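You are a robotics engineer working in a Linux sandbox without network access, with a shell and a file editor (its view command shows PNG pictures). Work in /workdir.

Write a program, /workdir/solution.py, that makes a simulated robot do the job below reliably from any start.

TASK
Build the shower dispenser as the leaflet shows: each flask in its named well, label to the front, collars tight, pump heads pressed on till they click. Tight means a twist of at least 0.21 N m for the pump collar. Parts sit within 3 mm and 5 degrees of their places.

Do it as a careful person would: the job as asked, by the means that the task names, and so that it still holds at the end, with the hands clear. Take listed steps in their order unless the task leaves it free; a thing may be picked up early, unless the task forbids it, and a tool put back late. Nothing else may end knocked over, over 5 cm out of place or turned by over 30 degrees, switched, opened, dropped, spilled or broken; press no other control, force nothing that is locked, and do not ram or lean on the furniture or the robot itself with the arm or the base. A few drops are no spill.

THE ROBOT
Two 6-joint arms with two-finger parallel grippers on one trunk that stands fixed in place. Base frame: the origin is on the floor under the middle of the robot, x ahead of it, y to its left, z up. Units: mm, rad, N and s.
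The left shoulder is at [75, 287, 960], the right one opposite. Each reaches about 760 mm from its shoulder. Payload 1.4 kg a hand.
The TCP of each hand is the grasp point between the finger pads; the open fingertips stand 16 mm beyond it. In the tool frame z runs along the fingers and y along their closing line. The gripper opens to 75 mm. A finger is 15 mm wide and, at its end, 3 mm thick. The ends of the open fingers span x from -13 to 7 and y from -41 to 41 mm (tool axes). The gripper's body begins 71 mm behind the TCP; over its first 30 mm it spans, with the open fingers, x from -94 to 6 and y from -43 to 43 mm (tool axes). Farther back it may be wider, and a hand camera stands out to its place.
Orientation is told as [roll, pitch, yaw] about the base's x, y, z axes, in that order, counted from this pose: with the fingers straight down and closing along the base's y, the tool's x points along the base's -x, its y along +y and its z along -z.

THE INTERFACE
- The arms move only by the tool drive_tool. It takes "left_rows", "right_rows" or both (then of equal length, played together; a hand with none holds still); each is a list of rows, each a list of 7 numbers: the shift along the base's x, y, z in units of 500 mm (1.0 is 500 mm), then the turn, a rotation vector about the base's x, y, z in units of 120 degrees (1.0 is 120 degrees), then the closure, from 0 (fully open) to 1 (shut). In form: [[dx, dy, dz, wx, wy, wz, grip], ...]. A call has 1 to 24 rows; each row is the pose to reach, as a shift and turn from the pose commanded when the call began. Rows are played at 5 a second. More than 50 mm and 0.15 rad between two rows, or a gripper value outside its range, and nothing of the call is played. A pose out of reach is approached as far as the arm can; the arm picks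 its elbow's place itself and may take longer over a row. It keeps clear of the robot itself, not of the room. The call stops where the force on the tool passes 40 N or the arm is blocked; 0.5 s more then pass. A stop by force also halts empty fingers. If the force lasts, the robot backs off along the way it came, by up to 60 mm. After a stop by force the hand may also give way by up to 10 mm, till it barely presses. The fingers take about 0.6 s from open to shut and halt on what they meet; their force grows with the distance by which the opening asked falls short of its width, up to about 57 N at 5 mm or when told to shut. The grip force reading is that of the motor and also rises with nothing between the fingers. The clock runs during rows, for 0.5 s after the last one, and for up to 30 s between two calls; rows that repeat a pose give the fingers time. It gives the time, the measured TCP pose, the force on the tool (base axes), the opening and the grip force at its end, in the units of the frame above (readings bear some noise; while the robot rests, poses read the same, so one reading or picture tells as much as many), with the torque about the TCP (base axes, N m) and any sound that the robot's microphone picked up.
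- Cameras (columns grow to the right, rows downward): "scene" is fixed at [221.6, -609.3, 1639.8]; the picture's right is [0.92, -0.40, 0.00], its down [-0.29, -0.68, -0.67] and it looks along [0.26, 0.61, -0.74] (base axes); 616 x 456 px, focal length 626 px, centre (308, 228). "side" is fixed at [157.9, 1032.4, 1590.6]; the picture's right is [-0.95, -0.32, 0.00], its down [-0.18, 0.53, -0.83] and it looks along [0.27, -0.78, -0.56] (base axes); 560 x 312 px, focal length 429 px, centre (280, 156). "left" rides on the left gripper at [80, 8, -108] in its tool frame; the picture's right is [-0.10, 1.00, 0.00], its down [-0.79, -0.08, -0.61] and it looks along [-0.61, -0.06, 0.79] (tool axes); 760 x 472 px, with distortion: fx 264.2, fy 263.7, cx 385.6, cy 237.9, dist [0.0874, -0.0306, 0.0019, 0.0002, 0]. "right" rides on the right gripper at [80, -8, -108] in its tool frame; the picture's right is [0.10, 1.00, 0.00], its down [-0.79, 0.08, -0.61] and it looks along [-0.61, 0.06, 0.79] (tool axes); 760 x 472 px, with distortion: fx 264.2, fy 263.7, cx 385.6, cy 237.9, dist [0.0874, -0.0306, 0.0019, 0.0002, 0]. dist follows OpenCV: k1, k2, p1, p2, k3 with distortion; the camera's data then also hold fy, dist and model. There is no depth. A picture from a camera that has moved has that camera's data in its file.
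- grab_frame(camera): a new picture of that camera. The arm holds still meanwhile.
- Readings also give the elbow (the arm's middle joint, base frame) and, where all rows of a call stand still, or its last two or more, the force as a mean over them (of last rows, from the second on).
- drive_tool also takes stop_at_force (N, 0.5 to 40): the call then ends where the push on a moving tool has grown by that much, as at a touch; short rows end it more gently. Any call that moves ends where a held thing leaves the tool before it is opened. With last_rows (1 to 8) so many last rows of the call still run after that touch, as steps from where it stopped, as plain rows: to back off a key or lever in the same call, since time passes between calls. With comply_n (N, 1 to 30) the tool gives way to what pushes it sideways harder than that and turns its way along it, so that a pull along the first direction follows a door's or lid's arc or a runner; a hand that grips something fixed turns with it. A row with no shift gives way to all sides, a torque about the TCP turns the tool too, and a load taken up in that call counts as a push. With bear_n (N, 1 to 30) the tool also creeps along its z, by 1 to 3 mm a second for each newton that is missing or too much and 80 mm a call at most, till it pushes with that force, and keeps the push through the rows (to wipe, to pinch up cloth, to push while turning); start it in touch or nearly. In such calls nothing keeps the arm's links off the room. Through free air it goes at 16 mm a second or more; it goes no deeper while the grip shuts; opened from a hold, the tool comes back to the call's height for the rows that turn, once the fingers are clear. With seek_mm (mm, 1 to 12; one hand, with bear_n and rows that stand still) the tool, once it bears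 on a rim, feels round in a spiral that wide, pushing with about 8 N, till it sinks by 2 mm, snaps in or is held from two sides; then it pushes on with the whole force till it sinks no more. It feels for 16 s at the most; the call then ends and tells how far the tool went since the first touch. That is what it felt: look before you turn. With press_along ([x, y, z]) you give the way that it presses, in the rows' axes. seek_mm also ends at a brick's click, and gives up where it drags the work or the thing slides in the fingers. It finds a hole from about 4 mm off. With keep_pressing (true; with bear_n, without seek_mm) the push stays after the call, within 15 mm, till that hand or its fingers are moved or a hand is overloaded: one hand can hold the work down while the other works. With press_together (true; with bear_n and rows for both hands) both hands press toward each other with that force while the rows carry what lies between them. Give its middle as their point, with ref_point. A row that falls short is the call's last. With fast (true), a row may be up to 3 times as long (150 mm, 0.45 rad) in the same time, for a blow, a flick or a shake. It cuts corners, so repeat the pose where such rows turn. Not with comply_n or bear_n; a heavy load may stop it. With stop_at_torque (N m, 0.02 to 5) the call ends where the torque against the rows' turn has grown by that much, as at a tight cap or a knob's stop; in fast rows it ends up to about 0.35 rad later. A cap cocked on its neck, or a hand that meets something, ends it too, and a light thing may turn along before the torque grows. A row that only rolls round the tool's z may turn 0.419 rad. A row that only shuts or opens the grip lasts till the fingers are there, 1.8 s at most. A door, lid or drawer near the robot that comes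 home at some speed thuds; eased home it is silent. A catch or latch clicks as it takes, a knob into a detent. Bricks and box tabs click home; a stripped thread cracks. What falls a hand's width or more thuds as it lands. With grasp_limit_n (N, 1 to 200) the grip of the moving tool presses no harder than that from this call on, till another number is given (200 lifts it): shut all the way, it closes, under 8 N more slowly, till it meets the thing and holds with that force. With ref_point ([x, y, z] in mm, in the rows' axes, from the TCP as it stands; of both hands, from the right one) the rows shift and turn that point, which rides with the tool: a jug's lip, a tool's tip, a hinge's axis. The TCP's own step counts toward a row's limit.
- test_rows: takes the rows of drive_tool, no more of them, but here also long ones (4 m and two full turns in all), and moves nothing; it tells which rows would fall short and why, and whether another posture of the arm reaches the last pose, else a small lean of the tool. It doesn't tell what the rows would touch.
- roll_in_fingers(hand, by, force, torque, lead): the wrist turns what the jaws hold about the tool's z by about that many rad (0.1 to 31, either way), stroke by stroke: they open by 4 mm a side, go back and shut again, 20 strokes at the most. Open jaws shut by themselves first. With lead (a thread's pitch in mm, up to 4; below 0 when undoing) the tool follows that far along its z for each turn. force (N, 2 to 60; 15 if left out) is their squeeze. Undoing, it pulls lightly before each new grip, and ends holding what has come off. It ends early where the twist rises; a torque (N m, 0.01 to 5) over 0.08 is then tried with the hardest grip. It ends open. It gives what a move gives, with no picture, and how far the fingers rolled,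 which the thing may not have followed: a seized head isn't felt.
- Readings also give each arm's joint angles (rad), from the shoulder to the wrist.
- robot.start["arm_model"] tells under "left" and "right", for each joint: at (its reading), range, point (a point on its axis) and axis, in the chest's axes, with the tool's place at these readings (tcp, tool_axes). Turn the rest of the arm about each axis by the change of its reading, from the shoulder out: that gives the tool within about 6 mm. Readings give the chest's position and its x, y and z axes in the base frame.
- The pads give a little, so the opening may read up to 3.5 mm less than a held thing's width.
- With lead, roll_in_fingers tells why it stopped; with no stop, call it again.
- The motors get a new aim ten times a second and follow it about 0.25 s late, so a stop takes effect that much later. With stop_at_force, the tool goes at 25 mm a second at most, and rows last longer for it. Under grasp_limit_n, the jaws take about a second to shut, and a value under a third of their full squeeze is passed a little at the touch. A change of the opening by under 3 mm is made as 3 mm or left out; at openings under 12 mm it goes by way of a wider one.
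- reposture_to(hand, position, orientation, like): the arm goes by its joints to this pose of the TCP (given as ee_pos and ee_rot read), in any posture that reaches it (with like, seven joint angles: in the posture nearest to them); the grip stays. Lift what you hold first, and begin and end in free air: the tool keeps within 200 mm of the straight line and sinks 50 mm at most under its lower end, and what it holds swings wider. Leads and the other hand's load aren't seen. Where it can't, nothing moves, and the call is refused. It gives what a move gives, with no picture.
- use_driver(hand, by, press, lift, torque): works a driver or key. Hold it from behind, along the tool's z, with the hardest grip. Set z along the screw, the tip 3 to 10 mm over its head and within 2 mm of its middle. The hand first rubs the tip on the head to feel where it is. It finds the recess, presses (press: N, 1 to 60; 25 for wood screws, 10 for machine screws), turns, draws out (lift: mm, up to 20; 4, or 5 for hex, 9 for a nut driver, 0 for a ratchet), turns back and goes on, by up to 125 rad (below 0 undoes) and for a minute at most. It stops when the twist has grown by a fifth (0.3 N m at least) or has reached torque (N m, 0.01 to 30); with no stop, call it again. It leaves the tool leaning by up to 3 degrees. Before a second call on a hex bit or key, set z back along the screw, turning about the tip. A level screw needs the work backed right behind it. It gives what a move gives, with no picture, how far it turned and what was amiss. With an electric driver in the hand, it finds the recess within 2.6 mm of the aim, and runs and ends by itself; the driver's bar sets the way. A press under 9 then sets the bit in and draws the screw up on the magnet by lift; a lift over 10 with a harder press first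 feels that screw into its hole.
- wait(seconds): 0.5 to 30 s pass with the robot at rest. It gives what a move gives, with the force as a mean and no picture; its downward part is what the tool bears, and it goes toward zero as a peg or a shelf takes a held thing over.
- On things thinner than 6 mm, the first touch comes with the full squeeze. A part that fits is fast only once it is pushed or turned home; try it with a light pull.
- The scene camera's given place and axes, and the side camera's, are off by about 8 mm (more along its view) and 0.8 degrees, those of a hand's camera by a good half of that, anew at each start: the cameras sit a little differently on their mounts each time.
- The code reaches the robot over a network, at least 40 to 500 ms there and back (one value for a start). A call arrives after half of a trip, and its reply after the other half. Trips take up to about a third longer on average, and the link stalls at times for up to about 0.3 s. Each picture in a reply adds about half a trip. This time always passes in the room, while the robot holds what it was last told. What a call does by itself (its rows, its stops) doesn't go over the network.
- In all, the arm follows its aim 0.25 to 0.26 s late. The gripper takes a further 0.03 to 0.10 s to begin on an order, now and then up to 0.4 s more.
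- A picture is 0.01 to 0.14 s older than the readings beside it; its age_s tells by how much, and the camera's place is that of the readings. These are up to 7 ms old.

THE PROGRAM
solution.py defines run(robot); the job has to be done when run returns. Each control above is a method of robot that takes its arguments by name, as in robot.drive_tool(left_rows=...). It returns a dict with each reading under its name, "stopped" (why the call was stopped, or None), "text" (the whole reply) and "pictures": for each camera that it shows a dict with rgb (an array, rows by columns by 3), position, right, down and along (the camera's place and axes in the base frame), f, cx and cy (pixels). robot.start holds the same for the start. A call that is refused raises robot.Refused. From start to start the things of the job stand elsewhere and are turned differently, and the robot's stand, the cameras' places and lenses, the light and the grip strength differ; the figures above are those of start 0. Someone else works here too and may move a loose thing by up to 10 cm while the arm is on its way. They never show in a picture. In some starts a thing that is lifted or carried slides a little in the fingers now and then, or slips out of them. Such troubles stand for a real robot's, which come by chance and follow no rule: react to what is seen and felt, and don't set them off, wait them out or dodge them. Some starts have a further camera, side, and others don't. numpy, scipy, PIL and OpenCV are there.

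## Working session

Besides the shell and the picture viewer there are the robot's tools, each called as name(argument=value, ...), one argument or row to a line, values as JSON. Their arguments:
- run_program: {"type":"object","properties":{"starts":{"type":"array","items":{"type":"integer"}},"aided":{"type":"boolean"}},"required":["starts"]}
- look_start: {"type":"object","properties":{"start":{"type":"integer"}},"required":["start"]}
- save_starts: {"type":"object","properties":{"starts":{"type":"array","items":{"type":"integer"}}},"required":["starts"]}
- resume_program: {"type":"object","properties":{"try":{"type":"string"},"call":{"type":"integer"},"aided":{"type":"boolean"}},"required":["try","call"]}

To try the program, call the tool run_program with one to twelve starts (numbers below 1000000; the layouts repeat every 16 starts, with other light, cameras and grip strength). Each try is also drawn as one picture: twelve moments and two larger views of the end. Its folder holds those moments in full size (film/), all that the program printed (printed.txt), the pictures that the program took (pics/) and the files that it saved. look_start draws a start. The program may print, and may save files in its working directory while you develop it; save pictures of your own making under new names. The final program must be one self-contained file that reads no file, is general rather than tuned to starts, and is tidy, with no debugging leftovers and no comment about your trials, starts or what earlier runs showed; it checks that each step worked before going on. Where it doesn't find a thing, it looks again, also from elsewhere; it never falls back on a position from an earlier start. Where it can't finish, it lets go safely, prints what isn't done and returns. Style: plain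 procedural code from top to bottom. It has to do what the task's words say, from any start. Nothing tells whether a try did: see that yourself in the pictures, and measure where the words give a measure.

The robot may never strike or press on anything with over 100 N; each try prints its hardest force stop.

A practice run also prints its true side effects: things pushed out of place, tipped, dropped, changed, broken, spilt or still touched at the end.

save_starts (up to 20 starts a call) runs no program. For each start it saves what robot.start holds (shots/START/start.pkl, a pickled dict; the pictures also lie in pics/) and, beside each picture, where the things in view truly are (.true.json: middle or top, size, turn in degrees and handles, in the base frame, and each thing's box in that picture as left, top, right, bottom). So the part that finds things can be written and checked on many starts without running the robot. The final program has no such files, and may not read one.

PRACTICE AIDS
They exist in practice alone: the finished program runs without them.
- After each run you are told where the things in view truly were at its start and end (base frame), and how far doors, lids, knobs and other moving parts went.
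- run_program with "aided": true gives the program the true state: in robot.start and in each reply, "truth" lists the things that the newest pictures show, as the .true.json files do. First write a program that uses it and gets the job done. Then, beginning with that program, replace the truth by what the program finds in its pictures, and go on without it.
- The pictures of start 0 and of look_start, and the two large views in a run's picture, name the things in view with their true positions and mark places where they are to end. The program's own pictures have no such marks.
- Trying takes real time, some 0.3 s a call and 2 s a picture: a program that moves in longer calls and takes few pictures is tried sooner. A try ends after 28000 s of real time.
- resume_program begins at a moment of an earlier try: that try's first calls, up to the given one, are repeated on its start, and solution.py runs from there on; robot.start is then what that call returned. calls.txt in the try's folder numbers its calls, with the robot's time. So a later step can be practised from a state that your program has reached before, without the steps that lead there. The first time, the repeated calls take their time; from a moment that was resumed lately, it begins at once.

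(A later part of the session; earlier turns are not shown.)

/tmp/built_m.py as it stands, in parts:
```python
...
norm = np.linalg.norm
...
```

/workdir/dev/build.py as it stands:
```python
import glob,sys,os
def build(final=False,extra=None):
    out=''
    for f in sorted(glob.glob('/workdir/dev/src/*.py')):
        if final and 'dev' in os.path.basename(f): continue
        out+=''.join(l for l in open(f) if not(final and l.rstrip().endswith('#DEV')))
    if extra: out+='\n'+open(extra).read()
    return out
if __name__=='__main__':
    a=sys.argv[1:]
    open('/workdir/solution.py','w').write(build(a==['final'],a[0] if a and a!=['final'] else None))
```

run_program(
  starts=[51,52,53,54,55,56,57,58,59,60,61,62],
)

```text
start 51: the program ran to its end; ended at 1213 s after 604 calls; force stops 0; side effects: none; picture: runs/020_start51/film.png
truly, at the start (base frame, mm): shampoo flask middle [446.0, 290.0, 811.0], turned -86.0 degrees; pump stem middle [458.0, -100.0, 818.0], turned -86.0 degrees; conditioner flask middle [537.0, 351.0, 811.0], turned -86.0 degrees; pump stem middle [526.0, -95.0, 818.0], turned -86.0 degrees; shower gel flask middle [435.0, 389.0, 811.0], turned 2.0 degrees; pump stem middle [594.0, -91.0, 818.0], turned -86.0 degrees; pump collar middle [463.0, -165.0, 763.0], turned -86.0 degrees; pump head middle [470.0, -229.0, 766.0], turned -86.0 degrees; pump collar middle [530.0, -160.0, 763.0], turned -86.0 degrees; pump head middle [538.0, -225.0, 766.0], turned -86.0 degrees; pump collar middle [605.0, -164.0, 763.0], turned 48.0 degrees; pump head middle [606.0, -221.0, 766.0], turned -86.0 degrees; dispenser holder middle [482.0, 92.0, 772.0], turned -86.0 degrees; dispenser kit board middle [524.0, 95.0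, 766.0], turned -86.0 degrees
truly, at the end (base frame, mm): shampoo flask middle [479.0, 172.0, 819.0], turned -87.0 degrees; pump stem middle [479.0, 172.0, 847.0], turned -60.0 degrees; conditioner flask middle [484.0, 92.0, 819.0], turned -88.0 degrees; pump stem middle [488.0, 13.0, 847.0], turned -71.0 degrees; shower gel flask middle [489.0, 12.0, 819.0], turned -88.0 degrees; pump stem middle [484.0, 91.0, 847.0], turned -60.0 degrees; pump collar middle [479.0, 172.0, 873.0], turned -62.0 degrees; pump head middle [468.0, 171.0, 911.0], turned -86.0 degrees; pump collar middle [484.0, 92.0, 873.0], turned -80.0 degrees; pump head middle [477.0, 12.0, 912.0], turned -87.0 degrees; pump collar middle [489.0, 12.0, 873.0], turned 70.0 degrees; pump head middle [472.0, 91.0, 912.0], turned -87.0 degrees; dispenser holder middle [482.0, 92.0, 772.0], turned -86.0 degrees; dispenser kit board middle [524.0, 95.0, 766.0], turned -86.0 degrees
Trying again, as the right hand stopped short (stopped in row 6 (right hand): the held thing left the tool; the commanded pose is now the measured one).
Trying again, as the right hand stopped short (stopped in row 4 (right hand): the held thing left the tool; the commanded pose is now the measured one).
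The dispenser is built.

start 52: the program ran to its end; ended at 1078 s after 626 calls; force stops 0; side effects: none; picture: runs/020_start52/film.png
truly, at the start (base frame, mm): shampoo flask middle [477.0, 276.0, 811.0], turned -88.0 degrees; pump stem middle [474.0, -114.0, 818.0], turned -88.0 degrees; conditioner flask middle [570.0, 334.0, 811.0], turned -88.0 degrees; pump stem middle [542.0, -112.0, 818.0], turned -88.0 degrees; shower gel flask middle [474.0, 386.0, 811.0], turned -88.0 degrees; pump stem middle [610.0, -110.0, 818.0], turned -88.0 degrees; pump collar middle [476.0, -179.0, 763.0], turned -88.0 degrees; pump head middle [492.0, -270.0, 766.0], turned 16.0 degrees; pump collar middle [544.0, -177.0, 763.0], turned -88.0 degrees; pump head middle [549.0, -242.0, 766.0], turned -88.0 degrees; pump collar middle [612.0, -175.0, 763.0], turned -88.0 degrees; pump head middle [646.0, -238.0, 766.0], turned 167.0 degrees; dispenser holder middle [505.0, 77.0, 772.0], turned -88.0 degrees; dispenser kit board middle [547.0, 78.0, 766.0], turned -88.0 degrees
truly, at the end (base frame, mm): shampoo flask middle [504.0, 156.0, 819.0], turned -89.0 degrees; pump stem middle [504.0, 157.0, 847.0], turned -62.0 degrees; conditioner flask middle [506.0, 76.0, 819.0], turned -89.0 degrees; pump stem middle [509.0, -3.0, 847.0], turned -72.0 degrees; shower gel flask middle [509.0, -4.0, 819.0], turned -90.0 degrees; pump stem middle [506.0, 76.0, 847.0], turned -57.0 degrees; pump collar middle [504.0, 156.0, 873.0], turned -81.0 degrees; pump head middle [497.0, -4.0, 911.0], turned -89.0 degrees; pump collar middle [506.0, 76.0, 873.0], turned -79.0 degrees; pump head middle [493.0, 156.0, 911.0], turned -88.0 degrees; pump collar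 middle [509.0, -4.0, 873.0], turned -81.0 degrees; pump head middle [495.0, 75.0, 912.0], turned -88.0 degrees; dispenser holder middle [505.0, 77.0, 772.0], turned -89.0 degrees; dispenser kit board middle [547.0, 78.0, 766.0], turned -88.0 degrees
The dispenser is built.

start 53: the program ran to its end; ended at 997 s after 584 calls; force stops 0; side effects: none; picture: runs/020_start53/film.png
truly, at the start (base frame, mm): shampoo flask middle [504.0, 269.0, 811.0], turned -81.0 degrees; pump stem middle [465.0, -118.0, 818.0], turned -96.0 degrees; conditioner flask middle [622.0, 312.0, 811.0], turned -96.0 degrees; pump stem middle [533.0, -125.0, 818.0], turned -96.0 degrees; shower gel flask middle [534.0, 378.0, 811.0], turned -96.0 degrees; pump stem middle [600.0, -133.0, 818.0], turned -96.0 degrees; pump collar middle [458.0, -182.0, 763.0], turned -96.0 degrees; pump head middle [454.0, -247.0, 766.0], turned -96.0 degrees; pump collar middle [525.0, -190.0, 763.0], turned -96.0 degrees; pump head middle [521.0, -255.0, 766.0], turned -96.0 degrees; pump collar middle [593.0, -197.0, 763.0], turned -96.0 degrees; pump head middle [589.0, -262.0, 766.0], turned -96.0 degrees; dispenser holder middle [522.0, 67.0, 772.0], turned -96.0 degrees; dispenser kit board middle [564.0, 62.0, 766.0], turned -96.0 degrees
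truly, at the end (base frame, mm): shampoo flask middle [533.0, 146.0, 819.0], turned -97.0 degrees; pump stem middle [532.0, 146.0, 847.0], turned -82.0 degrees; conditioner flask middle [524.0, 67.0, 819.0], turned -97.0 degrees; pump stem middle [523.0, 67.0, 847.0], turned -80.0 degrees; shower gel flask middle [515.0, -12.0, 819.0], turned -98.0 degrees; pump stem middle [515.0, -12.0, 847.0], turned -82.0 degrees; pump collar middle [533.0, 146.0, 873.0], turned -89.0 degrees; pump head middle [521.0, 148.0, 912.0], turned -96.0 degrees; pump collar middle [524.0, 67.0, 873.0], turned -73.0 degrees; pump head middle [512.0, 68.0, 911.0], turned -96.0 degrees; pump collar middle [515.0, -12.0, 873.0], turned -79.0 degrees; pump head middle [504.0, -11.0, 912.0], turned -96.0 degrees; dispenser holder middle [522.0, 68.0, 772.0], turned -96.0 degrees
The dispenser is built.

start 54: the program ran to its end; ended at 1035 s after 605 calls; force stops 0; side effects: none; picture: runs/020_start54/film.png
truly, at the start (base frame, mm): shampoo flask middle [504.0, 150.0, 811.0], turned -93.0 degrees; pump stem middle [472.0, -239.0, 818.0], turned -93.0 degrees; conditioner flask middle [602.0, 200.0, 811.0], turned -93.0 degrees; pump stem middle [539.0, -242.0, 818.0], turned -93.0 degrees; shower gel flask middle [510.0, 260.0, 811.0], turned -93.0 degrees; pump stem middle [607.0, -246.0, 818.0], turned -93.0 degrees; pump collar middle [468.0, -304.0, 763.0], turned -93.0 degrees; pump head middle [468.0, -369.0, 766.0], turned -93.0 degrees; pump collar middle [549.0, -305.0, 763.0], turned -28.0 degrees; pump head middle [533.0, -374.0, 766.0], turned 34.0 degrees; pump collar middle [603.0, -295.0, 763.0], turned 7.0 degrees; pump head middle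 [604.0, -376.0, 766.0], turned -93.0 degrees; dispenser holder middle [517.0, -51.0, 772.0], turned -93.0 degrees; dispenser kit board middle [559.0, -53.0, 766.0], turned -93.0 degrees
truly, at the end (base frame, mm): shampoo flask middle [524.0, 29.0, 819.0], turned -94.0 degrees; pump stem middle [524.0, 30.0, 847.0], turned -70.0 degrees; conditioner flask middle [519.0, -51.0, 819.0], turned -94.0 degrees; pump stem middle [519.0, -51.0, 847.0], turned -87.0 degrees; shower gel flask middle [515.0, -132.0, 819.0], turned -93.0 degrees; pump stem middle [515.0, -131.0, 847.0], turned -74.0 degrees; pump collar middle [524.0, 29.0, 873.0], turned -71.0 degrees; pump head middle [507.0, -51.0, 912.0], turned -91.0 degrees; pump collar middle [519.0, -51.0, 873.0], turned -35.0 degrees; pump head middle [503.0, -131.0, 912.0], turned -93.0 degrees; pump collar middle [515.0, -132.0, 873.0], turned -46.0 degrees; pump head middle [512.0, 30.0, 911.0], turned -92.0 degrees; dispenser holder middle [517.0, -51.0, 772.0], turned -93.0 degrees; dispenser kit board middle [559.0, -53.0, 766.0], turned -93.0 degrees
Trying again, as the left hand stopped short (stopped in row 4 (left hand): the held thing left the tool; the commanded pose is now the measured one).
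The dispenser is built.

start 55: the program ran to its end; ended at 1058 s after 578 calls; force stops 0; side effects: none; picture: runs/020_start55/film.png
truly, at the start (base frame, mm): shampoo flask middle [500.0, 154.0, 811.0], turned -94.0 degrees; pump stem middle [463.0, -234.0, 818.0], turned -94.0 degrees; conditioner flask middle [598.0, 203.0, 811.0], turned -94.0 degrees; pump stem middle [531.0, -238.0, 818.0], turned -94.0 degrees; shower gel flask middle [507.0, 264.0, 811.0], turned -94.0 degrees; pump stem middle [599.0, -242.0, 818.0], turned -94.0 degrees; pump collar middle [459.0, -299.0, 763.0], turned -94.0 degrees; pump head middle [461.0, -365.0, 766.0], turned 87.0 degrees; pump collar middle [527.0, -318.0, 763.0], turned -111.0 degrees; pump head middle [526.0, -368.0, 766.0], turned -94.0 degrees; pump collar middle [595.0, -307.0, 763.0], turned -94.0 degrees; pump head middle [594.0, -372.0, 766.0], turned -94.0 degrees; dispenser holder middle [511.0, -47.0, 772.0], turned -94.0 degrees; dispenser kit board middle [552.0, -49.0, 766.0], turned -94.0 degrees
truly, at the end (base frame, mm): shampoo flask middle [518.0, 32.0, 819.0], turned -94.0 degrees; pump stem middle [518.0, 33.0, 847.0], turned -64.0 degrees; conditioner flask middle [513.0, -47.0, 819.0], turned -96.0 degrees; pump stem middle [513.0, -47.0, 847.0], turned -83.0 degrees; shower gel flask middle [507.0, -127.0, 819.0], turned -95.0 degrees; pump stem middle [508.0, -127.0, 847.0], turned -79.0 degrees; pump collar middle [518.0, 32.0, 873.0], turned -70.0 degrees; pump head middle [496.0, -126.0, 912.0], turned -94.0 degrees; pump collar middle [507.0, -127.0, 873.0], turned -59.0 degrees; pump head middle [501.0, -46.0, 912.0], turned -95.0 degrees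; pump collar middle [513.0, -47.0, 873.0], turned -87.0 degrees; pump head middle [507.0, 34.0, 912.0], turned -94.0 degrees; dispenser holder middle [511.0, -47.0, 772.0], turned -94.0 degrees; dispenser kit board middle [552.0, -49.0, 766.0], turned -94.0 degrees
The dispenser is built.

start 56: the program ran to its end; ended at 887 s after 550 calls; force stops 0; side effects: none; picture: runs/020_start56/film.png
truly, at the start (base frame, mm): shampoo flask middle [466.0, 220.0, 811.0], turned -88.0 degrees; pump stem middle [464.0, -170.0, 818.0], turned -88.0 degrees; conditioner flask middle [560.0, 277.0, 811.0], turned -88.0 degrees; pump stem middle [532.0, -168.0, 818.0], turned -88.0 degrees; shower gel flask middle [444.0, 313.0, 811.0], turned -143.0 degrees; pump stem middle [600.0, -167.0, 818.0], turned -88.0 degrees; pump collar middle [483.0, -234.0, 763.0], turned -116.0 degrees; pump head middle [471.0, -300.0, 766.0], turned -88.0 degrees; pump collar middle [534.0, -233.0, 763.0], turned -88.0 degrees; pump head middle [539.0, -298.0, 766.0], turned -88.0 degrees; pump collar middle [593.0, -216.0, 763.0], turned -160.0 degrees; pump head middle [607.0, -296.0, 766.0], turned -88.0 degrees; dispenser holder middle [495.0, 21.0, 772.0], turned -88.0 degrees; dispenser kit board middle [537.0, 22.0, 766.0], turned -88.0 degrees
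truly, at the end (base frame, mm): shampoo flask middle [495.0, 100.0, 819.0], turned -90.0 degrees; pump stem middle [497.0, 20.0, 847.0], turned -77.0 degrees; conditioner flask middle [497.0, 21.0, 819.0], turned -91.0 degrees; pump stem middle [495.0, 100.0, 847.0], turned -60.0 degrees; shower gel flask middle [498.0, -60.0, 819.0], turned -90.0 degrees; pump stem middle [499.0, -59.0, 847.0], turned -75.0 degrees; pump collar middle [495.0, 100.0, 873.0], turned -96.0 degrees; pump head middle [487.0, -59.0, 911.0], turned -90.0 degrees; pump collar middle [497.0, 21.0, 873.0], turned -83.0 degrees; pump head middle [485.0, 20.0, 912.0], turned -89.0 degrees; pump collar middle [498.0, -60.0, 873.0], turned 157.0 degrees; pump head middle [484.0, 100.0, 911.0], turned -90.0 degrees; dispenser holder middle [495.0, 21.0, 772.0], turned -89.0 degrees
The dispenser is built.

start 57: the program ran to its end; ended at 1040 s after 612 calls; force stops 0; side effects: none; picture: runs/020_start57/film.png
truly, at the start (base frame, mm): shampoo flask middle [485.0, 227.0, 811.0], turned -90.0 degrees; pump stem middle [469.0, -163.0, 818.0], turned -90.0 degrees; conditioner flask middle [580.0, 282.0, 811.0], turned -90.0 degrees; pump stem middle [537.0, -163.0, 818.0], turned -90.0 degrees; shower gel flask middle [491.0, 322.0, 811.0], turned 131.0 degrees; pump stem middle [605.0, -164.0, 818.0], turned -90.0 degrees; pump collar middle [468.0, -228.0, 763.0], turned -90.0 degrees; pump head middle [465.0, -304.0, 766.0], turned 173.0 degrees; pump collar middle [536.0, -228.0, 763.0], turned -90.0 degrees; pump head middle [539.0, -293.0, 766.0], turned -90.0 degrees; pump collar middle [611.0, -244.0, 763.0], turned -119.0 degrees; pump head middle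 [607.0, -294.0, 766.0], turned -90.0 degrees; dispenser holder middle [506.0, 27.0, 772.0], turned -90.0 degrees; dispenser kit board middle [548.0, 27.0, 766.0], turned -90.0 degrees
truly, at the end (base frame, mm): shampoo flask middle [509.0, 107.0, 819.0], turned -92.0 degrees; pump stem middle [509.0, 106.0, 847.0], turned -59.0 degrees; conditioner flask middle [508.0, 27.0, 819.0], turned -92.0 degrees; pump stem middle [507.0, -53.0, 847.0], turned -76.0 degrees; shower gel flask middle [508.0, -53.0, 819.0], turned -92.0 degrees; pump stem middle [508.0, 26.0, 847.0], turned -81.0 degrees; pump collar middle [509.0, 107.0, 873.0], turned -67.0 degrees; pump head middle [496.0, -53.0, 912.0], turned -91.0 degrees; pump collar middle [508.0, 27.0, 873.0], turned -85.0 degrees; pump head middle [497.0, 107.0, 912.0], turned -90.0 degrees; pump collar middle [508.0, -53.0, 873.0], turned -70.0 degrees; pump head middle [497.0, 26.0, 911.0], turned -91.0 degrees; dispenser holder middle [506.0, 27.0, 772.0], turned -91.0 degrees
The dispenser is built.

start 58: the program ran to its end; ended at 905 s after 632 calls; force stops 0; side effects: none; picture: runs/020_start58/film.png
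truly, at the start (base frame, mm): shampoo flask middle [472.0, 254.0, 811.0], turned -88.0 degrees; pump stem middle [474.0, -136.0, 818.0], turned -88.0 degrees; conditioner flask middle [565.0, 312.0, 811.0], turned -88.0 degrees; pump stem middle [542.0, -134.0, 818.0], turned -88.0 degrees; shower gel flask middle [474.0, 380.0, 811.0], turned 67.0 degrees; pump stem middle [610.0, -131.0, 818.0], turned -88.0 degrees; pump collar middle [476.0, -201.0, 763.0], turned -88.0 degrees; pump head middle [482.0, -266.0, 766.0], turned -88.0 degrees; pump collar middle [533.0, -190.0, 763.0], turned -68.0 degrees; pump head middle [550.0, -264.0, 766.0], turned -88.0 degrees; pump collar middle [629.0, -199.0, 763.0], turned -95.0 degrees; pump head middle [618.0, -261.0, 766.0], turned -88.0 degrees; dispenser holder middle [503.0, 55.0, 772.0], turned -88.0 degrees; dispenser kit board middle [545.0, 56.0, 766.0], turned -88.0 degrees
truly, at the end (base frame, mm): shampoo flask middle [502.0, 134.0, 819.0], turned -90.0 degrees; pump stem middle [502.0, 135.0, 847.0], turned -65.0 degrees; conditioner flask middle [504.0, 55.0, 819.0], turned -90.0 degrees; pump stem middle [507.0, -26.0, 847.0], turned -79.0 degrees; shower gel flask middle [507.0, -25.0, 819.0], turned -90.0 degrees; pump stem middle [505.0, 55.0, 847.0], turned -79.0 degrees; pump collar middle [502.0, 134.0, 873.0], turned -81.0 degrees; pump head middle [495.0, -26.0, 912.0], turned -88.0 degrees; pump collar middle [504.0, 55.0, 873.0], turned -91.0 degrees; pump head middle [493.0, 55.0, 911.0], turned -87.0 degrees; pump collar middle [507.0, -25.0, 873.0], turned -91.0 degrees; pump head middle [490.0, 134.0, 912.0], turned -88.0 degrees; dispenser holder middle [503.0, 55.0, 772.0], turned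 -88.0 degrees; dispenser kit board middle [545.0, 56.0, 766.0], turned -88.0 degrees
The dispenser is built.

start 59: the program ran to its end; ended at 890 s after 539 calls; force stops 0; side effects: none; picture: runs/020_start59/film.png
truly, at the start (base frame, mm): shampoo flask middle [509.0, 276.0, 811.0], turned -96.0 degrees; pump stem middle [458.0, -111.0, 818.0], turned -96.0 degrees; conditioner flask middle [609.0, 322.0, 811.0], turned -96.0 degrees; pump stem middle [526.0, -117.0, 818.0], turned -96.0 degrees; shower gel flask middle [520.0, 386.0, 811.0], turned -96.0 degrees; pump stem middle [593.0, -124.0, 818.0], turned -96.0 degrees; pump collar middle [452.0, -175.0, 763.0], turned -96.0 degrees; pump head middle [449.0, -240.0, 766.0], turned -96.0 degrees; pump collar middle [519.0, -182.0, 763.0], turned -96.0 degrees; pump head middle [514.0, -256.0, 766.0], turned -163.0 degrees; pump collar middle [579.0, -173.0, 763.0], turned -133.0 degrees; pump head middle [584.0, -254.0, 766.0], turned -96.0 degrees; dispenser holder middle [512.0, 75.0, 772.0], turned -96.0 degrees; dispenser kit board middle [554.0, 71.0, 766.0], turned -96.0 degrees
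truly, at the end (base frame, mm): shampoo flask middle [522.0, 154.0, 819.0], turned -97.0 degrees; pump stem middle [522.0, 154.0, 847.0], turned -80.0 degrees; conditioner flask middle [514.0, 75.0, 819.0], turned -97.0 degrees; pump stem middle [514.0, 75.0, 847.0], turned -83.0 degrees; shower gel flask middle [506.0, -5.0, 819.0], turned -97.0 degrees; pump stem middle [506.0, -5.0, 847.0], turned -81.0 degrees; pump collar middle [522.0, 154.0, 873.0], turned -71.0 degrees; pump head middle [510.0, 155.0, 912.0], turned -96.0 degrees; pump collar middle [514.0, 75.0, 873.0], turned -70.0 degrees; pump head middle [494.0, -4.0, 911.0], turned -96.0 degrees; pump collar middle [506.0, -5.0, 873.0], turned 172.0 degrees; pump head middle [503.0, 76.0, 912.0], turned -95.0 degrees; dispenser holder middle [512.0, 75.0, 772.0], turned -96.0 degrees; dispenser kit board middle [554.0, 71.0, 766.0], turned -96.0 degrees
The dispenser is built.

start 60: the program ran to its end; ended at 956 s after 548 calls; force stops 0; side effects: none; picture: runs/020_start60/film.png
truly, at the start (base frame, mm): shampoo flask middle [468.0, 253.0, 811.0], turned -87.0 degrees; pump stem middle [476.0, -137.0, 818.0], turned -87.0 degrees; conditioner flask middle [560.0, 313.0, 811.0], turned -87.0 degrees; pump stem middle [544.0, -133.0, 818.0], turned -87.0 degrees; shower gel flask middle [462.0, 363.0, 811.0], turned -87.0 degrees; pump stem middle [612.0, -129.0, 818.0], turned -87.0 degrees; pump collar middle [480.0, -202.0, 763.0], turned -87.0 degrees; pump head middle [494.0, -266.0, 766.0], turned 23.0 degrees; pump collar middle [548.0, -198.0, 763.0], turned -87.0 degrees; pump head middle [555.0, -263.0, 766.0], turned -87.0 degrees; pump collar middle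 [616.0, -194.0, 763.0], turned -87.0 degrees; pump head middle [622.0, -259.0, 766.0], turned -87.0 degrees; dispenser holder middle [502.0, 55.0, 772.0], turned -87.0 degrees; dispenser kit board middle [544.0, 57.0, 766.0], turned -87.0 degrees
truly, at the end (base frame, mm): shampoo flask middle [499.0, 134.0, 819.0], turned -89.0 degrees; pump stem middle [500.0, 135.0, 847.0], turned -58.0 degrees; conditioner flask middle [504.0, 55.0, 819.0], turned -89.0 degrees; pump stem middle [504.0, 56.0, 847.0], turned -74.0 degrees; shower gel flask middle [508.0, -25.0, 819.0], turned -88.0 degrees; pump stem middle [509.0, -26.0, 847.0], turned -72.0 degrees; pump collar middle [504.0, 55.0, 873.0], turned -142.0 degrees; pump head middle [497.0, -26.0, 912.0], turned -88.0 degrees; pump collar middle [499.0, 134.0, 873.0], turned -80.0 degrees; pump head middle [492.0, 55.0, 912.0], turned -86.0 degrees; pump collar middle [508.0, -25.0, 873.0], turned -79.0 degrees; pump head middle [488.0, 134.0, 912.0], turned -86.0 degrees; dispenser holder middle [502.0, 55.0, 772.0], turned -87.0 degrees
The dispenser is built.

start 61: the program ran to its end; ended at 1113 s after 593 calls; force stops 0; side effects: none; picture: runs/020_start61/film.png
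truly, at the start (base frame, mm): shampoo flask middle [489.0, 176.0, 811.0], turned 96.0 degrees; pump stem middle [443.0, -192.0, 818.0], turned -96.0 degrees; conditioner flask middle [596.0, 240.0, 811.0], turned -96.0 degrees; pump stem middle [510.0, -199.0, 818.0], turned -96.0 degrees; shower gel flask middle [507.0, 304.0, 811.0], turned -96.0 degrees; pump stem middle [578.0, -206.0, 818.0], turned -96.0 degrees; pump collar middle [451.0, -272.0, 763.0], turned 105.0 degrees; pump head middle [433.0, -322.0, 766.0], turned -96.0 degrees; pump collar middle [504.0, -263.0, 763.0], turned -96.0 degrees; pump head middle [501.0, -328.0, 766.0], turned -96.0 degrees; pump collar middle [571.0, -270.0, 763.0], turned -96.0 degrees; pump head middle [571.0, -345.0, 766.0], turned -160.0 degrees; dispenser holder middle [498.0, -7.0, 772.0], turned -96.0 degrees; dispenser kit board middle [540.0, -11.0, 766.0], turned -96.0 degrees
truly, at the end (base frame, mm): shampoo flask middle [508.0, 73.0, 819.0], turned -98.0 degrees; pump stem middle [493.0, -87.0, 847.0], turned -83.0 degrees; conditioner flask middle [500.0, -7.0, 819.0], turned -98.0 degrees; pump stem middle [500.0, -8.0, 847.0], turned -71.0 degrees; shower gel flask middle [492.0, -87.0, 819.0], turned -98.0 degrees; pump stem middle [509.0, 73.0, 847.0], turned -56.0 degrees; pump collar middle [492.0, -87.0, 873.0], turned 66.0 degrees; pump head middle [497.0, 74.0, 912.0], turned -96.0 degrees; pump collar middle [508.0, 73.0, 873.0], turned -74.0 degrees; pump head middle [489.0, -7.0, 912.0], turned -96.0 degrees; pump collar middle [500.0, -7.0, 873.0], turned -76.0 degrees; pump head middle [481.0, -85.0, 912.0], turned -97.0 degrees; dispenser holder middle [498.0, -7.0, 772.0], turned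 -96.0 degrees; dispenser kit board middle [540.0, -11.0, 766.0], turned -96.0 degrees
The dispenser is built.

start 62: the program ran to its end; ended at 1018 s after 691 calls; force stops 0; side effects: none; picture: runs/020_start62/film.png
truly, at the start (base frame, mm): shampoo flask middle [496.0, 231.0, 811.0], turned 168.0 degrees; pump stem middle [456.0, -151.0, 818.0], turned -97.0 degrees; conditioner flask middle [633.0, 263.0, 811.0], turned 138.0 degrees; pump stem middle [523.0, -159.0, 818.0], turned -97.0 degrees; shower gel flask middle [521.0, 351.0, 811.0], turned -166.0 degrees; pump stem middle [591.0, -167.0, 818.0], turned -97.0 degrees; pump collar middle [466.0, -228.0, 763.0], turned 95.0 degrees; pump head middle [444.0, -280.0, 766.0], turned -97.0 degrees; pump collar middle [516.0, -223.0, 763.0], turned -97.0 degrees; pump head middle [511.0, -288.0, 766.0], turned -97.0 degrees; pump collar middle [583.0, -231.0, 763.0], turned -97.0 degrees; pump head middle [579.0, -296.0, 766.0], turned -97.0 degrees; dispenser holder middle [514.0, 34.0, 772.0], turned -97.0 degrees; dispenser kit board middle [556.0, 29.0, 766.0], turned -97.0 degrees
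truly, at the end (base frame, mm): shampoo flask middle [525.0, 113.0, 819.0], turned -97.0 degrees; pump stem middle [525.0, 113.0, 847.0], turned -81.0 degrees; conditioner flask middle [516.0, 33.0, 819.0], turned -97.0 degrees; pump stem middle [506.0, -47.0, 847.0], turned -100.0 degrees; shower gel flask middle [506.0, -46.0, 819.0], turned -98.0 degrees; pump stem middle [515.0, 33.0, 847.0], turned -69.0 degrees; pump collar middle [506.0, -46.0, 873.0], turned 58.0 degrees; pump head middle [514.0, 114.0, 912.0], turned -94.0 degrees; pump collar middle [525.0, 113.0, 873.0], turned -59.0 degrees; pump head middle [495.0, -45.0, 912.0], turned -97.0 degrees; pump collar middle [516.0, 33.0, 873.0], turned -64.0 degrees; pump head middle [504.0, 34.0, 912.0], turned -95.0 degrees; dispenser holder middle [514.0, 34.0, 772.0], turned -97.0 degrees
Trying again, as the collar is not where it was seen.
The dispenser is built.
```

```bash
cd /workdir; ls runs/020_start51 runs/020_start51/film; python - <<'E'
import sys
sys.path.insert(0,'/workdir/dev')
from build import build
print('solution == final build:', build(True)==open('/workdir/solution.py').read())
E
head -c 1200 runs/020_start51/calls.txt; for d in runs/020_start*; do echo "$d: $(grep -c -i snap $d/calls.txt) snaps; $(cat $d/printed.txt | wc -l) lines"; done
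```

```text
runs/020_start51:
calls.txt
film
film.png
pics
printed.txt
solution.py

runs/020_start51/film:
00_0s.png
01_56s.png
02_92s.png
03_131s.png
04_184s.png
05_258s.png
06_420s.png
07_600s.png
08_791s.png
09_930s.png
10_1088s.png
11_1213s.png
solution == final build: True
1 3.5 s grab_frame
2 4.3 s grab_frame
3 7.5 s drive_tool
4 8.1 s grab_frame
5 11.0 s drive_tool
6 11.5 s grab_frame
7 14.6 s drive_tool
8 15.1 s grab_frame
9 21.8 s grab_frame
10 22.6 s grab_frame
11 26.4 s drive_tool
12 26.9 s grab_frame
13 29.9 s drive_tool
14 30.4 s grab_frame
15 33.5 s drive_tool
16 34.1 s grab_frame
17 56.2 s drive_tool
18 57.4 s drive_tool
19 57.9 s grab_frame
20 60.7 s drive_tool
21 61.9 s drive_tool
22 62.5 s grab_frame
23 64.1 s drive_tool
24 65.3 s drive_tool
25 67.2 s drive_tool
26 69.6 s drive_tool
27 74.1 s drive_tool
28 79.7 s drive_tool
29 80.3 s grab_frame
30 81.3 s grab_frame
31 83.6 s drive_tool
32 84.0 s grab_frame
33 85.0 s grab_frame
34 86.7 s drive_tool
35 88.1 s drive_tool
36 89.7 s drive_tool
37 91.6 s drive_tool
38 92.8 s drive_tool
39 94.0 s drive_tool
40 95.3 s drive_tool
41 97.6 s drive_tool
42 98.1 s grab_frame
43 99.1 s grab_frame
44 104.4 s drive_tool
45 105.6 s drive_tool
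46 106.1 s grab_frame
47 108.8 s drive_tool
48 110.0 s drive_tool
49 111.2 s drive_tool
50 111.7 s grab_frame
51 113.3 s drive_tool
52 114.6 s drive_tool
53 116.6 s drive_tool
54 119.0 s drive_tool
55 123.5 s drive_tool
56 127.3 s drive_tool
57 127.8 s grab_frame
58runs/020_start51: 0 snaps; 3 lines
runs/020_start52: 0 snaps; 1 lines
runs/020_start53: 0 snaps; 1 lines
runs/020_start54: 0 snaps; 2 lines
runs/020_start55: 0 snaps; 1 lines
runs/020_start56: 0 snaps; 1 lines
runs/020_start57: 0 snaps; 1 lines
runs/020_start58: 0 snaps; 1 lines
runs/020_start59: 0 snaps; 1 lines
runs/020_start60: 0 snaps; 1 lines
runs/020_start61: 0 snaps; 1 lines
runs/020_start62: 0 snaps; 2 lines
```

View /workdir/runs/020_start51/film.png

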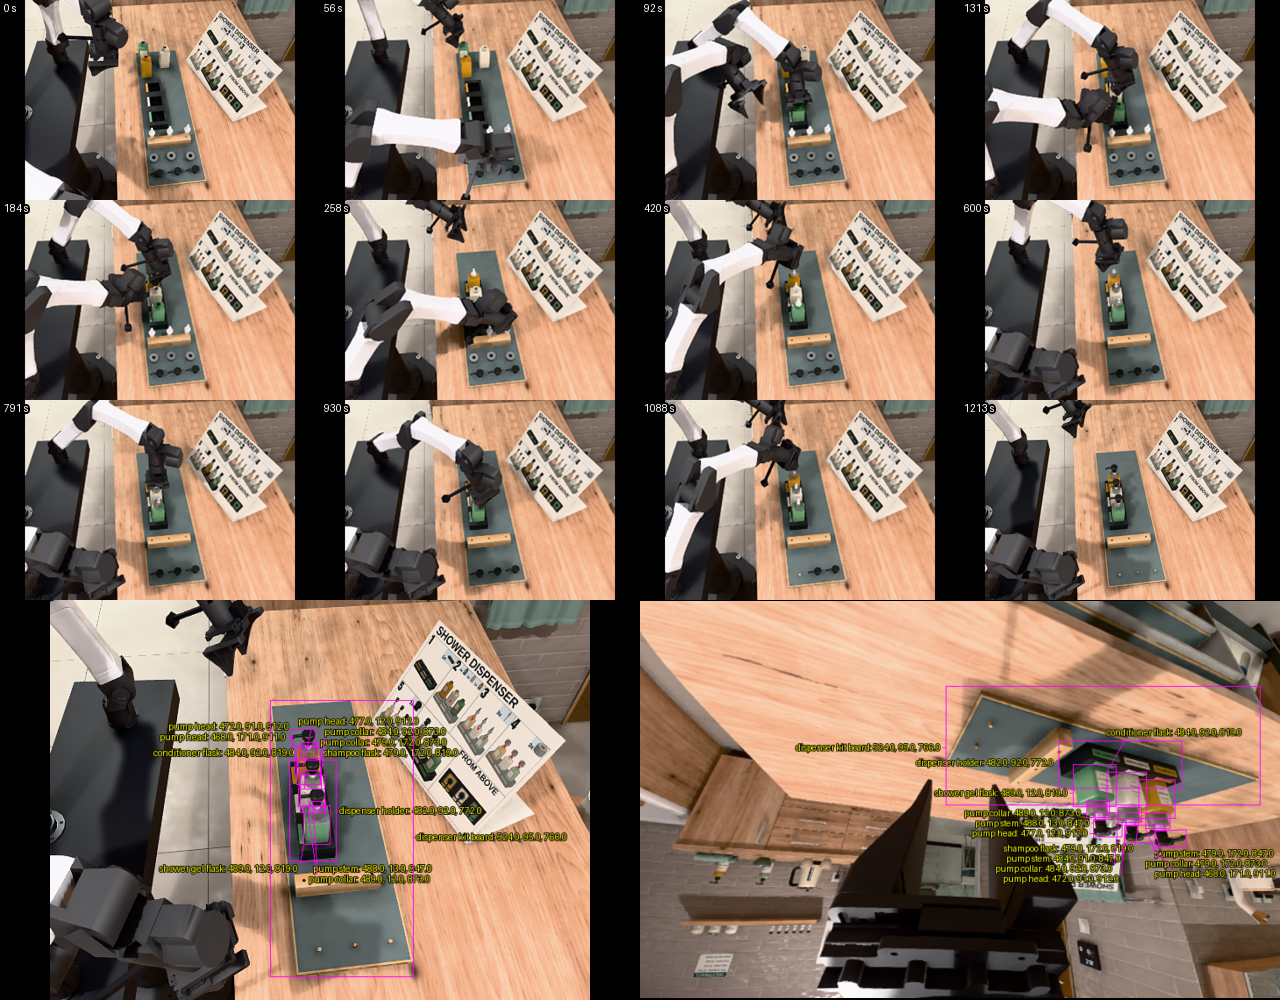

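```bash
cd /workdir; cat > /tmp/chk.py <<'E'
import numpy as np
# start: board xy, yaw, flasks (x,y,yaw) shampoo/conditioner/gel, heads (x,y,z,yaw) in the same order
D={51:((524,95),-86,[(479,172,-87),(484,92,-88),(489,12,-88)],[(468,171,911,-86),(472,91,912,-87),(477,12,912,-87)]),
52:((547,78),-88.5,[(504,156,-89),(506,76,-89),(509,-4,-90)],[(493,156,911,-88),(495,75,912,-88),(497,-4,911,-89)]),
53:((564,62),-96,[(533,146,-97),(524,67,-97),(515,-12,-98)],[(521,148,912,-96),(512,68,911,-96),(504,-11,912,-96)]),
54:((559,-53),-93,[(524,29,-94),(519,-51,-94),(515,-132,-93)],[(512,30,911,-92),(507,-51,912,-91),(503,-131,912,-93)]),
55:((552,-49),-94,[(518,32,-94),(513,-47,-96),(507,-127,-95)],[(507,34,912,-94),(501,-46,912,-95),(496,-126,912,-94)]),
56:((537,22),-88.5,[(495,100,-90),(497,21,-91),(498,-60,-90)],[(484,100,911,-90),(485,20,912,-89),(487,-59,911,-90)]),
57:((548,27),-90.5,[(509,107,-92),(508,27,-92),(508,-53,-92)],[(497,107,912,-90),(497,26,911,-91),(496,-53,912,-91)]),
58:((545,56),-88,[(502,134,-90),(504,55,-90),(507,-25,-90)],[(490,134,912,-88),(493,55,911,-87),(495,-26,912,-88)]),
59:((554,71),-96,[(522,154,-97),(514,75,-97),(506,-5,-97)],[(510,155,912,-96),(503,76,912,-95),(494,-4,911,-96)]),
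60:((544,57),-87,[(499,134,-89),(504,55,-89),(508,-25,-88)],[(488,134,912,-86),(492,55,912,-86),(497,-26,912,-88)]),
61:((540,-11),-96,[(508,73,-98),(500,-7,-98),(492,-87,-98)],[(497,74,912,-96),(489,-7,912,-96),(481,-85,912,-97)]),
62:((556,29),-97,[(525,113,-97),(516,33,-97),(506,-46,-98)],[(514,114,912,-94),(504,34,912,-95),(495,-45,912,-97)])}
for k,(b,yaw,F,H) in D.items():
    a=np.radians(yaw+90); R=np.array([[np.cos(a),-np.sin(a)],[np.sin(a),np.cos(a)]])
    f=[np.linalg.norm((np.array(p[:2])-b)@R-(-40,y)) for p,y in zip(F,(80,0,-80))]
    h=[np.linalg.norm((np.array(p[:2])-b)@R-(-51.5,y)) for p,y in zip(H,(80,0,-80))]
    print(k,'flask off %.1f mm %.1f deg | head off %.1f mm %.1f deg'%(max(f),max(abs(p[2]-yaw) for p in F),max(h),max(abs(p[3]-yaw) for p in H)))
E
python /tmp/chk.py; ls runs/020_start51/pics | tail -6
python - <<'E'
import glob,cv2,numpy as np,re,os
T=[]
for k in range(51,63):
    fs=sorted(glob.glob(f'/workdir/runs/020_start{k}/pics/*right.*g'),key=lambda f:int(re.match(r'\d+',os.path.basename(f))[0]))
    im=cv2.imread(fs[-1])[::-1,::-1]
    im=cv2.resize(im[130:472,170:590],(420,342)); cv2.putText(im,f'{k} {os.path.basename(fs[-1])}',(4,16),0,.5,(0,255,255),1); T.append(im)
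cv2.imwrite('/workdir/v/ends020.png',np.vstack([np.hstack(T[i:i+4]) for i in (0,4,8)]))
E
```

```text
51 flask off 0.8 mm 2.0 deg | head off 1.3 mm 1.0 deg
52 flask off 1.4 mm 1.5 deg | head off 1.7 mm 0.5 deg
53 flask off 1.6 mm 2.0 deg | head off 1.3 mm 0.0 deg
54 flask off 1.2 mm 1.0 deg | head off 0.9 mm 2.0 deg
55 flask off 1.6 mm 2.0 deg | head off 1.2 mm 1.0 deg
56 flask off 1.5 mm 2.5 deg | head off 0.8 mm 1.5 deg
57 flask off 0.8 mm 1.5 deg | head off 1.5 mm 0.5 deg
58 flask off 1.1 mm 2.0 deg | head off 1.3 mm 1.0 deg
59 flask off 0.9 mm 1.0 deg | head off 1.5 mm 1.0 deg
60 flask off 1.2 mm 2.0 deg | head off 0.9 mm 1.0 deg
61 flask off 0.6 mm 2.0 deg | head off 1.4 mm 1.0 deg
62 flask off 1.1 mm 1.0 deg | head off 1.6 mm 3.0 deg
645_left.json
645_left.png
652_left.json
652_left.png
653_right.json
653_right.png
```

View /workdir/v/ends020.png

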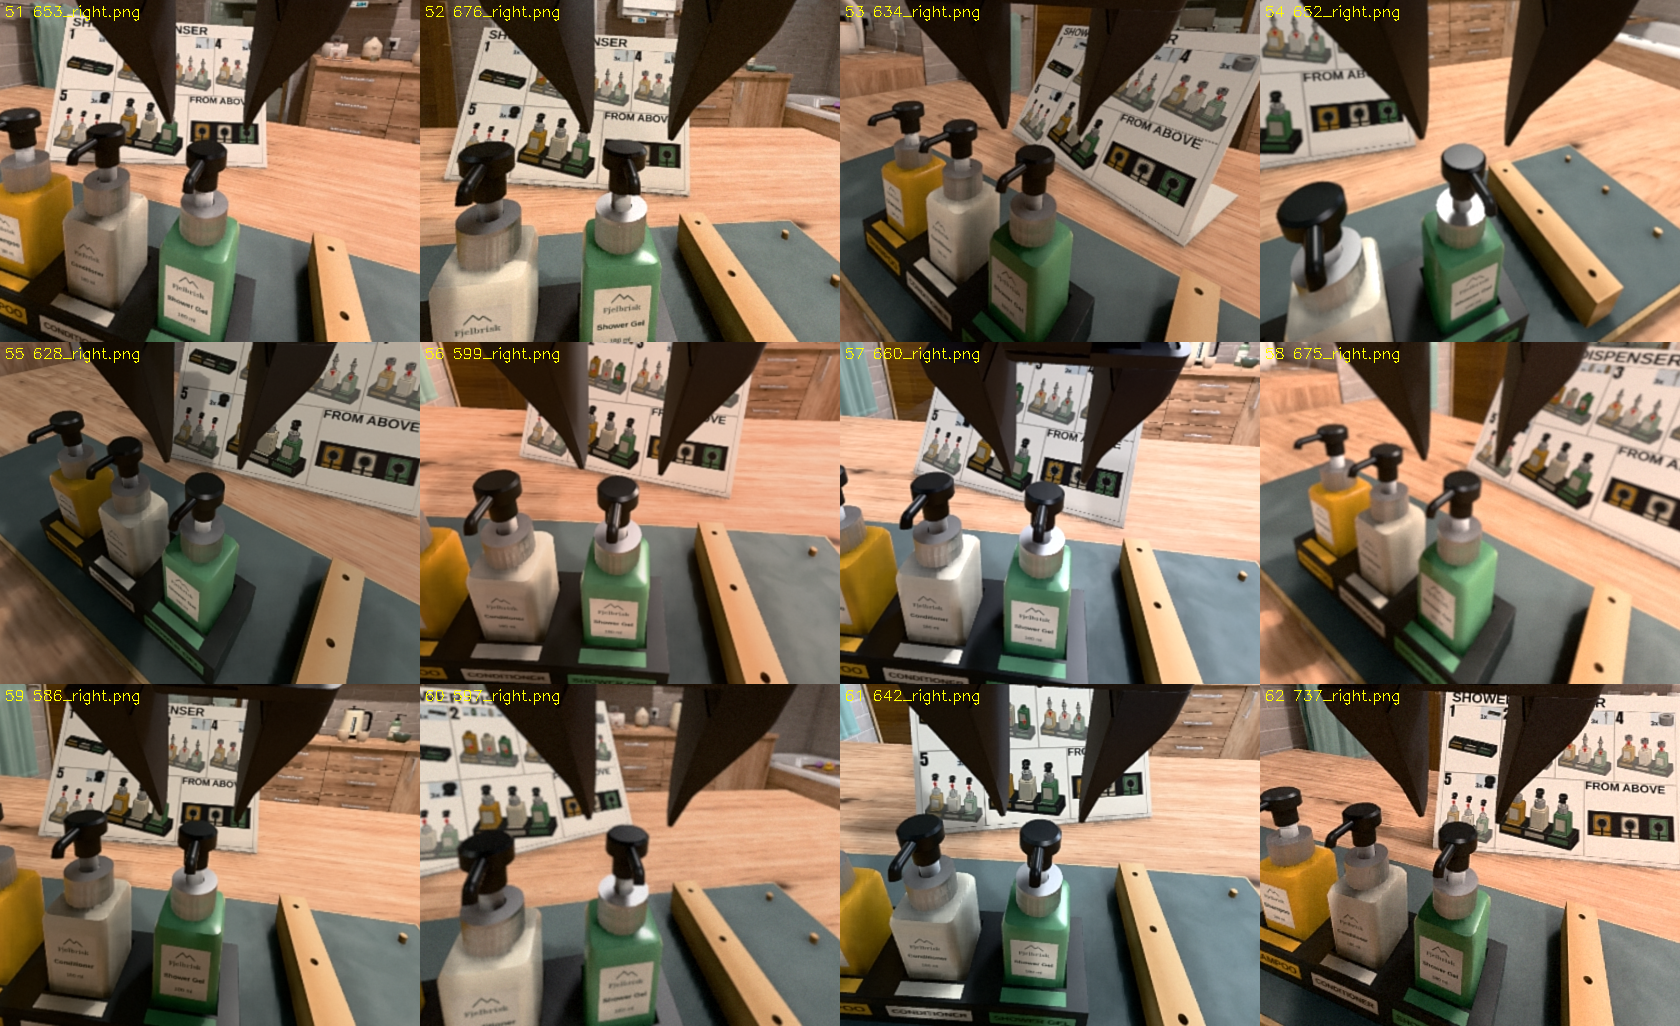

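```bash
cd /workdir; grep -n "#" solution.py | grep -v -- "-----" | cut -c1-170; grep -n -E "open\(|pickle|import |print\(|sleep" solution.py; awk 'length>120' solution.py | wc -l; diff solution.py runs/020_start62/solution.py && echo same
```

```text
23:# What the program knows at the moment: the robot, its last readings, the calibration, the parts.
106:# A shape is a list of convex pieces and a list of lines drawn on them. A part's origin is the
107:# middle of its foot, and its front (label, spout) faces its -x.
199:# One finger in the tool frame, y counted from its pad: sections as (z, far x, thickness), and the
200:# lines of its outline in the hand's own camera as (from, to, side on which the background lies).
220:JOINT_GIVE = np.array([0.22, 0.145, 0.41, 4.3, 4.1, 4.8])  # degrees per N m
394:# A view is a picture with its camera's pose and the arms' solids at that moment. A mark is a
395:# point on an edge of a shape: rows of (point, next point along the edge, next point across it
396:# toward the brighter side, 1 if that side is known).
655:        # What the arm's model leaves unexplained fades as the arm moves away from its last picture.
709:# To keep clear of things, a hand, its arm and what it holds are covered with balls: rows of
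710:# (centre, radius).
812:        # A tall part may slide down in the fingers on its way.
833:        # A wide turn has to pass through the middle of the wrist's range.
972:# The ways in which a part can rest on a level, as (tilt, spin about its own axis), each with the
973:# yaws at which it looks different.
979:# A long part may also lean on something.
982:# Logarithms of red and of blue over green.
985:CELL = 49.4  # the board is searched in squares that roughly follow the holder's and the rack's edges
1159:        # The board's edge looks like half of a long part that lies along it.
1213:# pads: the height at which the pads grip the part's axis, and where that lies along the tool's z and x;
1214:# headings: from where the fingers may come; pinches, leans: further grips, to turn a fallen part over;
1215:# approach: the last, straight way along the fingers; seat: the height at which the part comes to
1216:# rest when it is set in; hover: how far above that it arrives; stages: the heights above the seat
1217:# at which it is looked at, then lined up, then checked on its way down.
1235:# How much wider than a part the jaws are to take it and to leave it: as a rule, and where it is cramped.
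1239:# Where to try next, along and across the hand's heading, if a part does not go in.
1325:        # The hand can't lay it down all the way; it sinks onto its side from here.
1360:    # How far round its place the part is sought, and how well it has to fit.
1583:        # A collar may rest on the stem's step; it drops over that as soon as it is free.
1608:TIGHT = 0.3  # N m, with a margin over what is asked
1610:MOST_LEAD = 105.0  # the motors take an aim farther from the tool for a blocked arm
9:import itertools
11:import cv2
12:import numpy as np
13:from scipy import ndimage
14:from scipy.spatial import ConvexHull
15:from scipy.spatial.transform import Rotation
1818:            print(f"Trying again, as {trouble}.")
1827:            print(f"While clearing up, {trouble}.")
1834:        print("The dispenser is built.")
1836:        print(f"Stopped, as {trouble}. Not done: " + "; ".join(words for words, _, _ in steps_left()) + ".")
0
same
```

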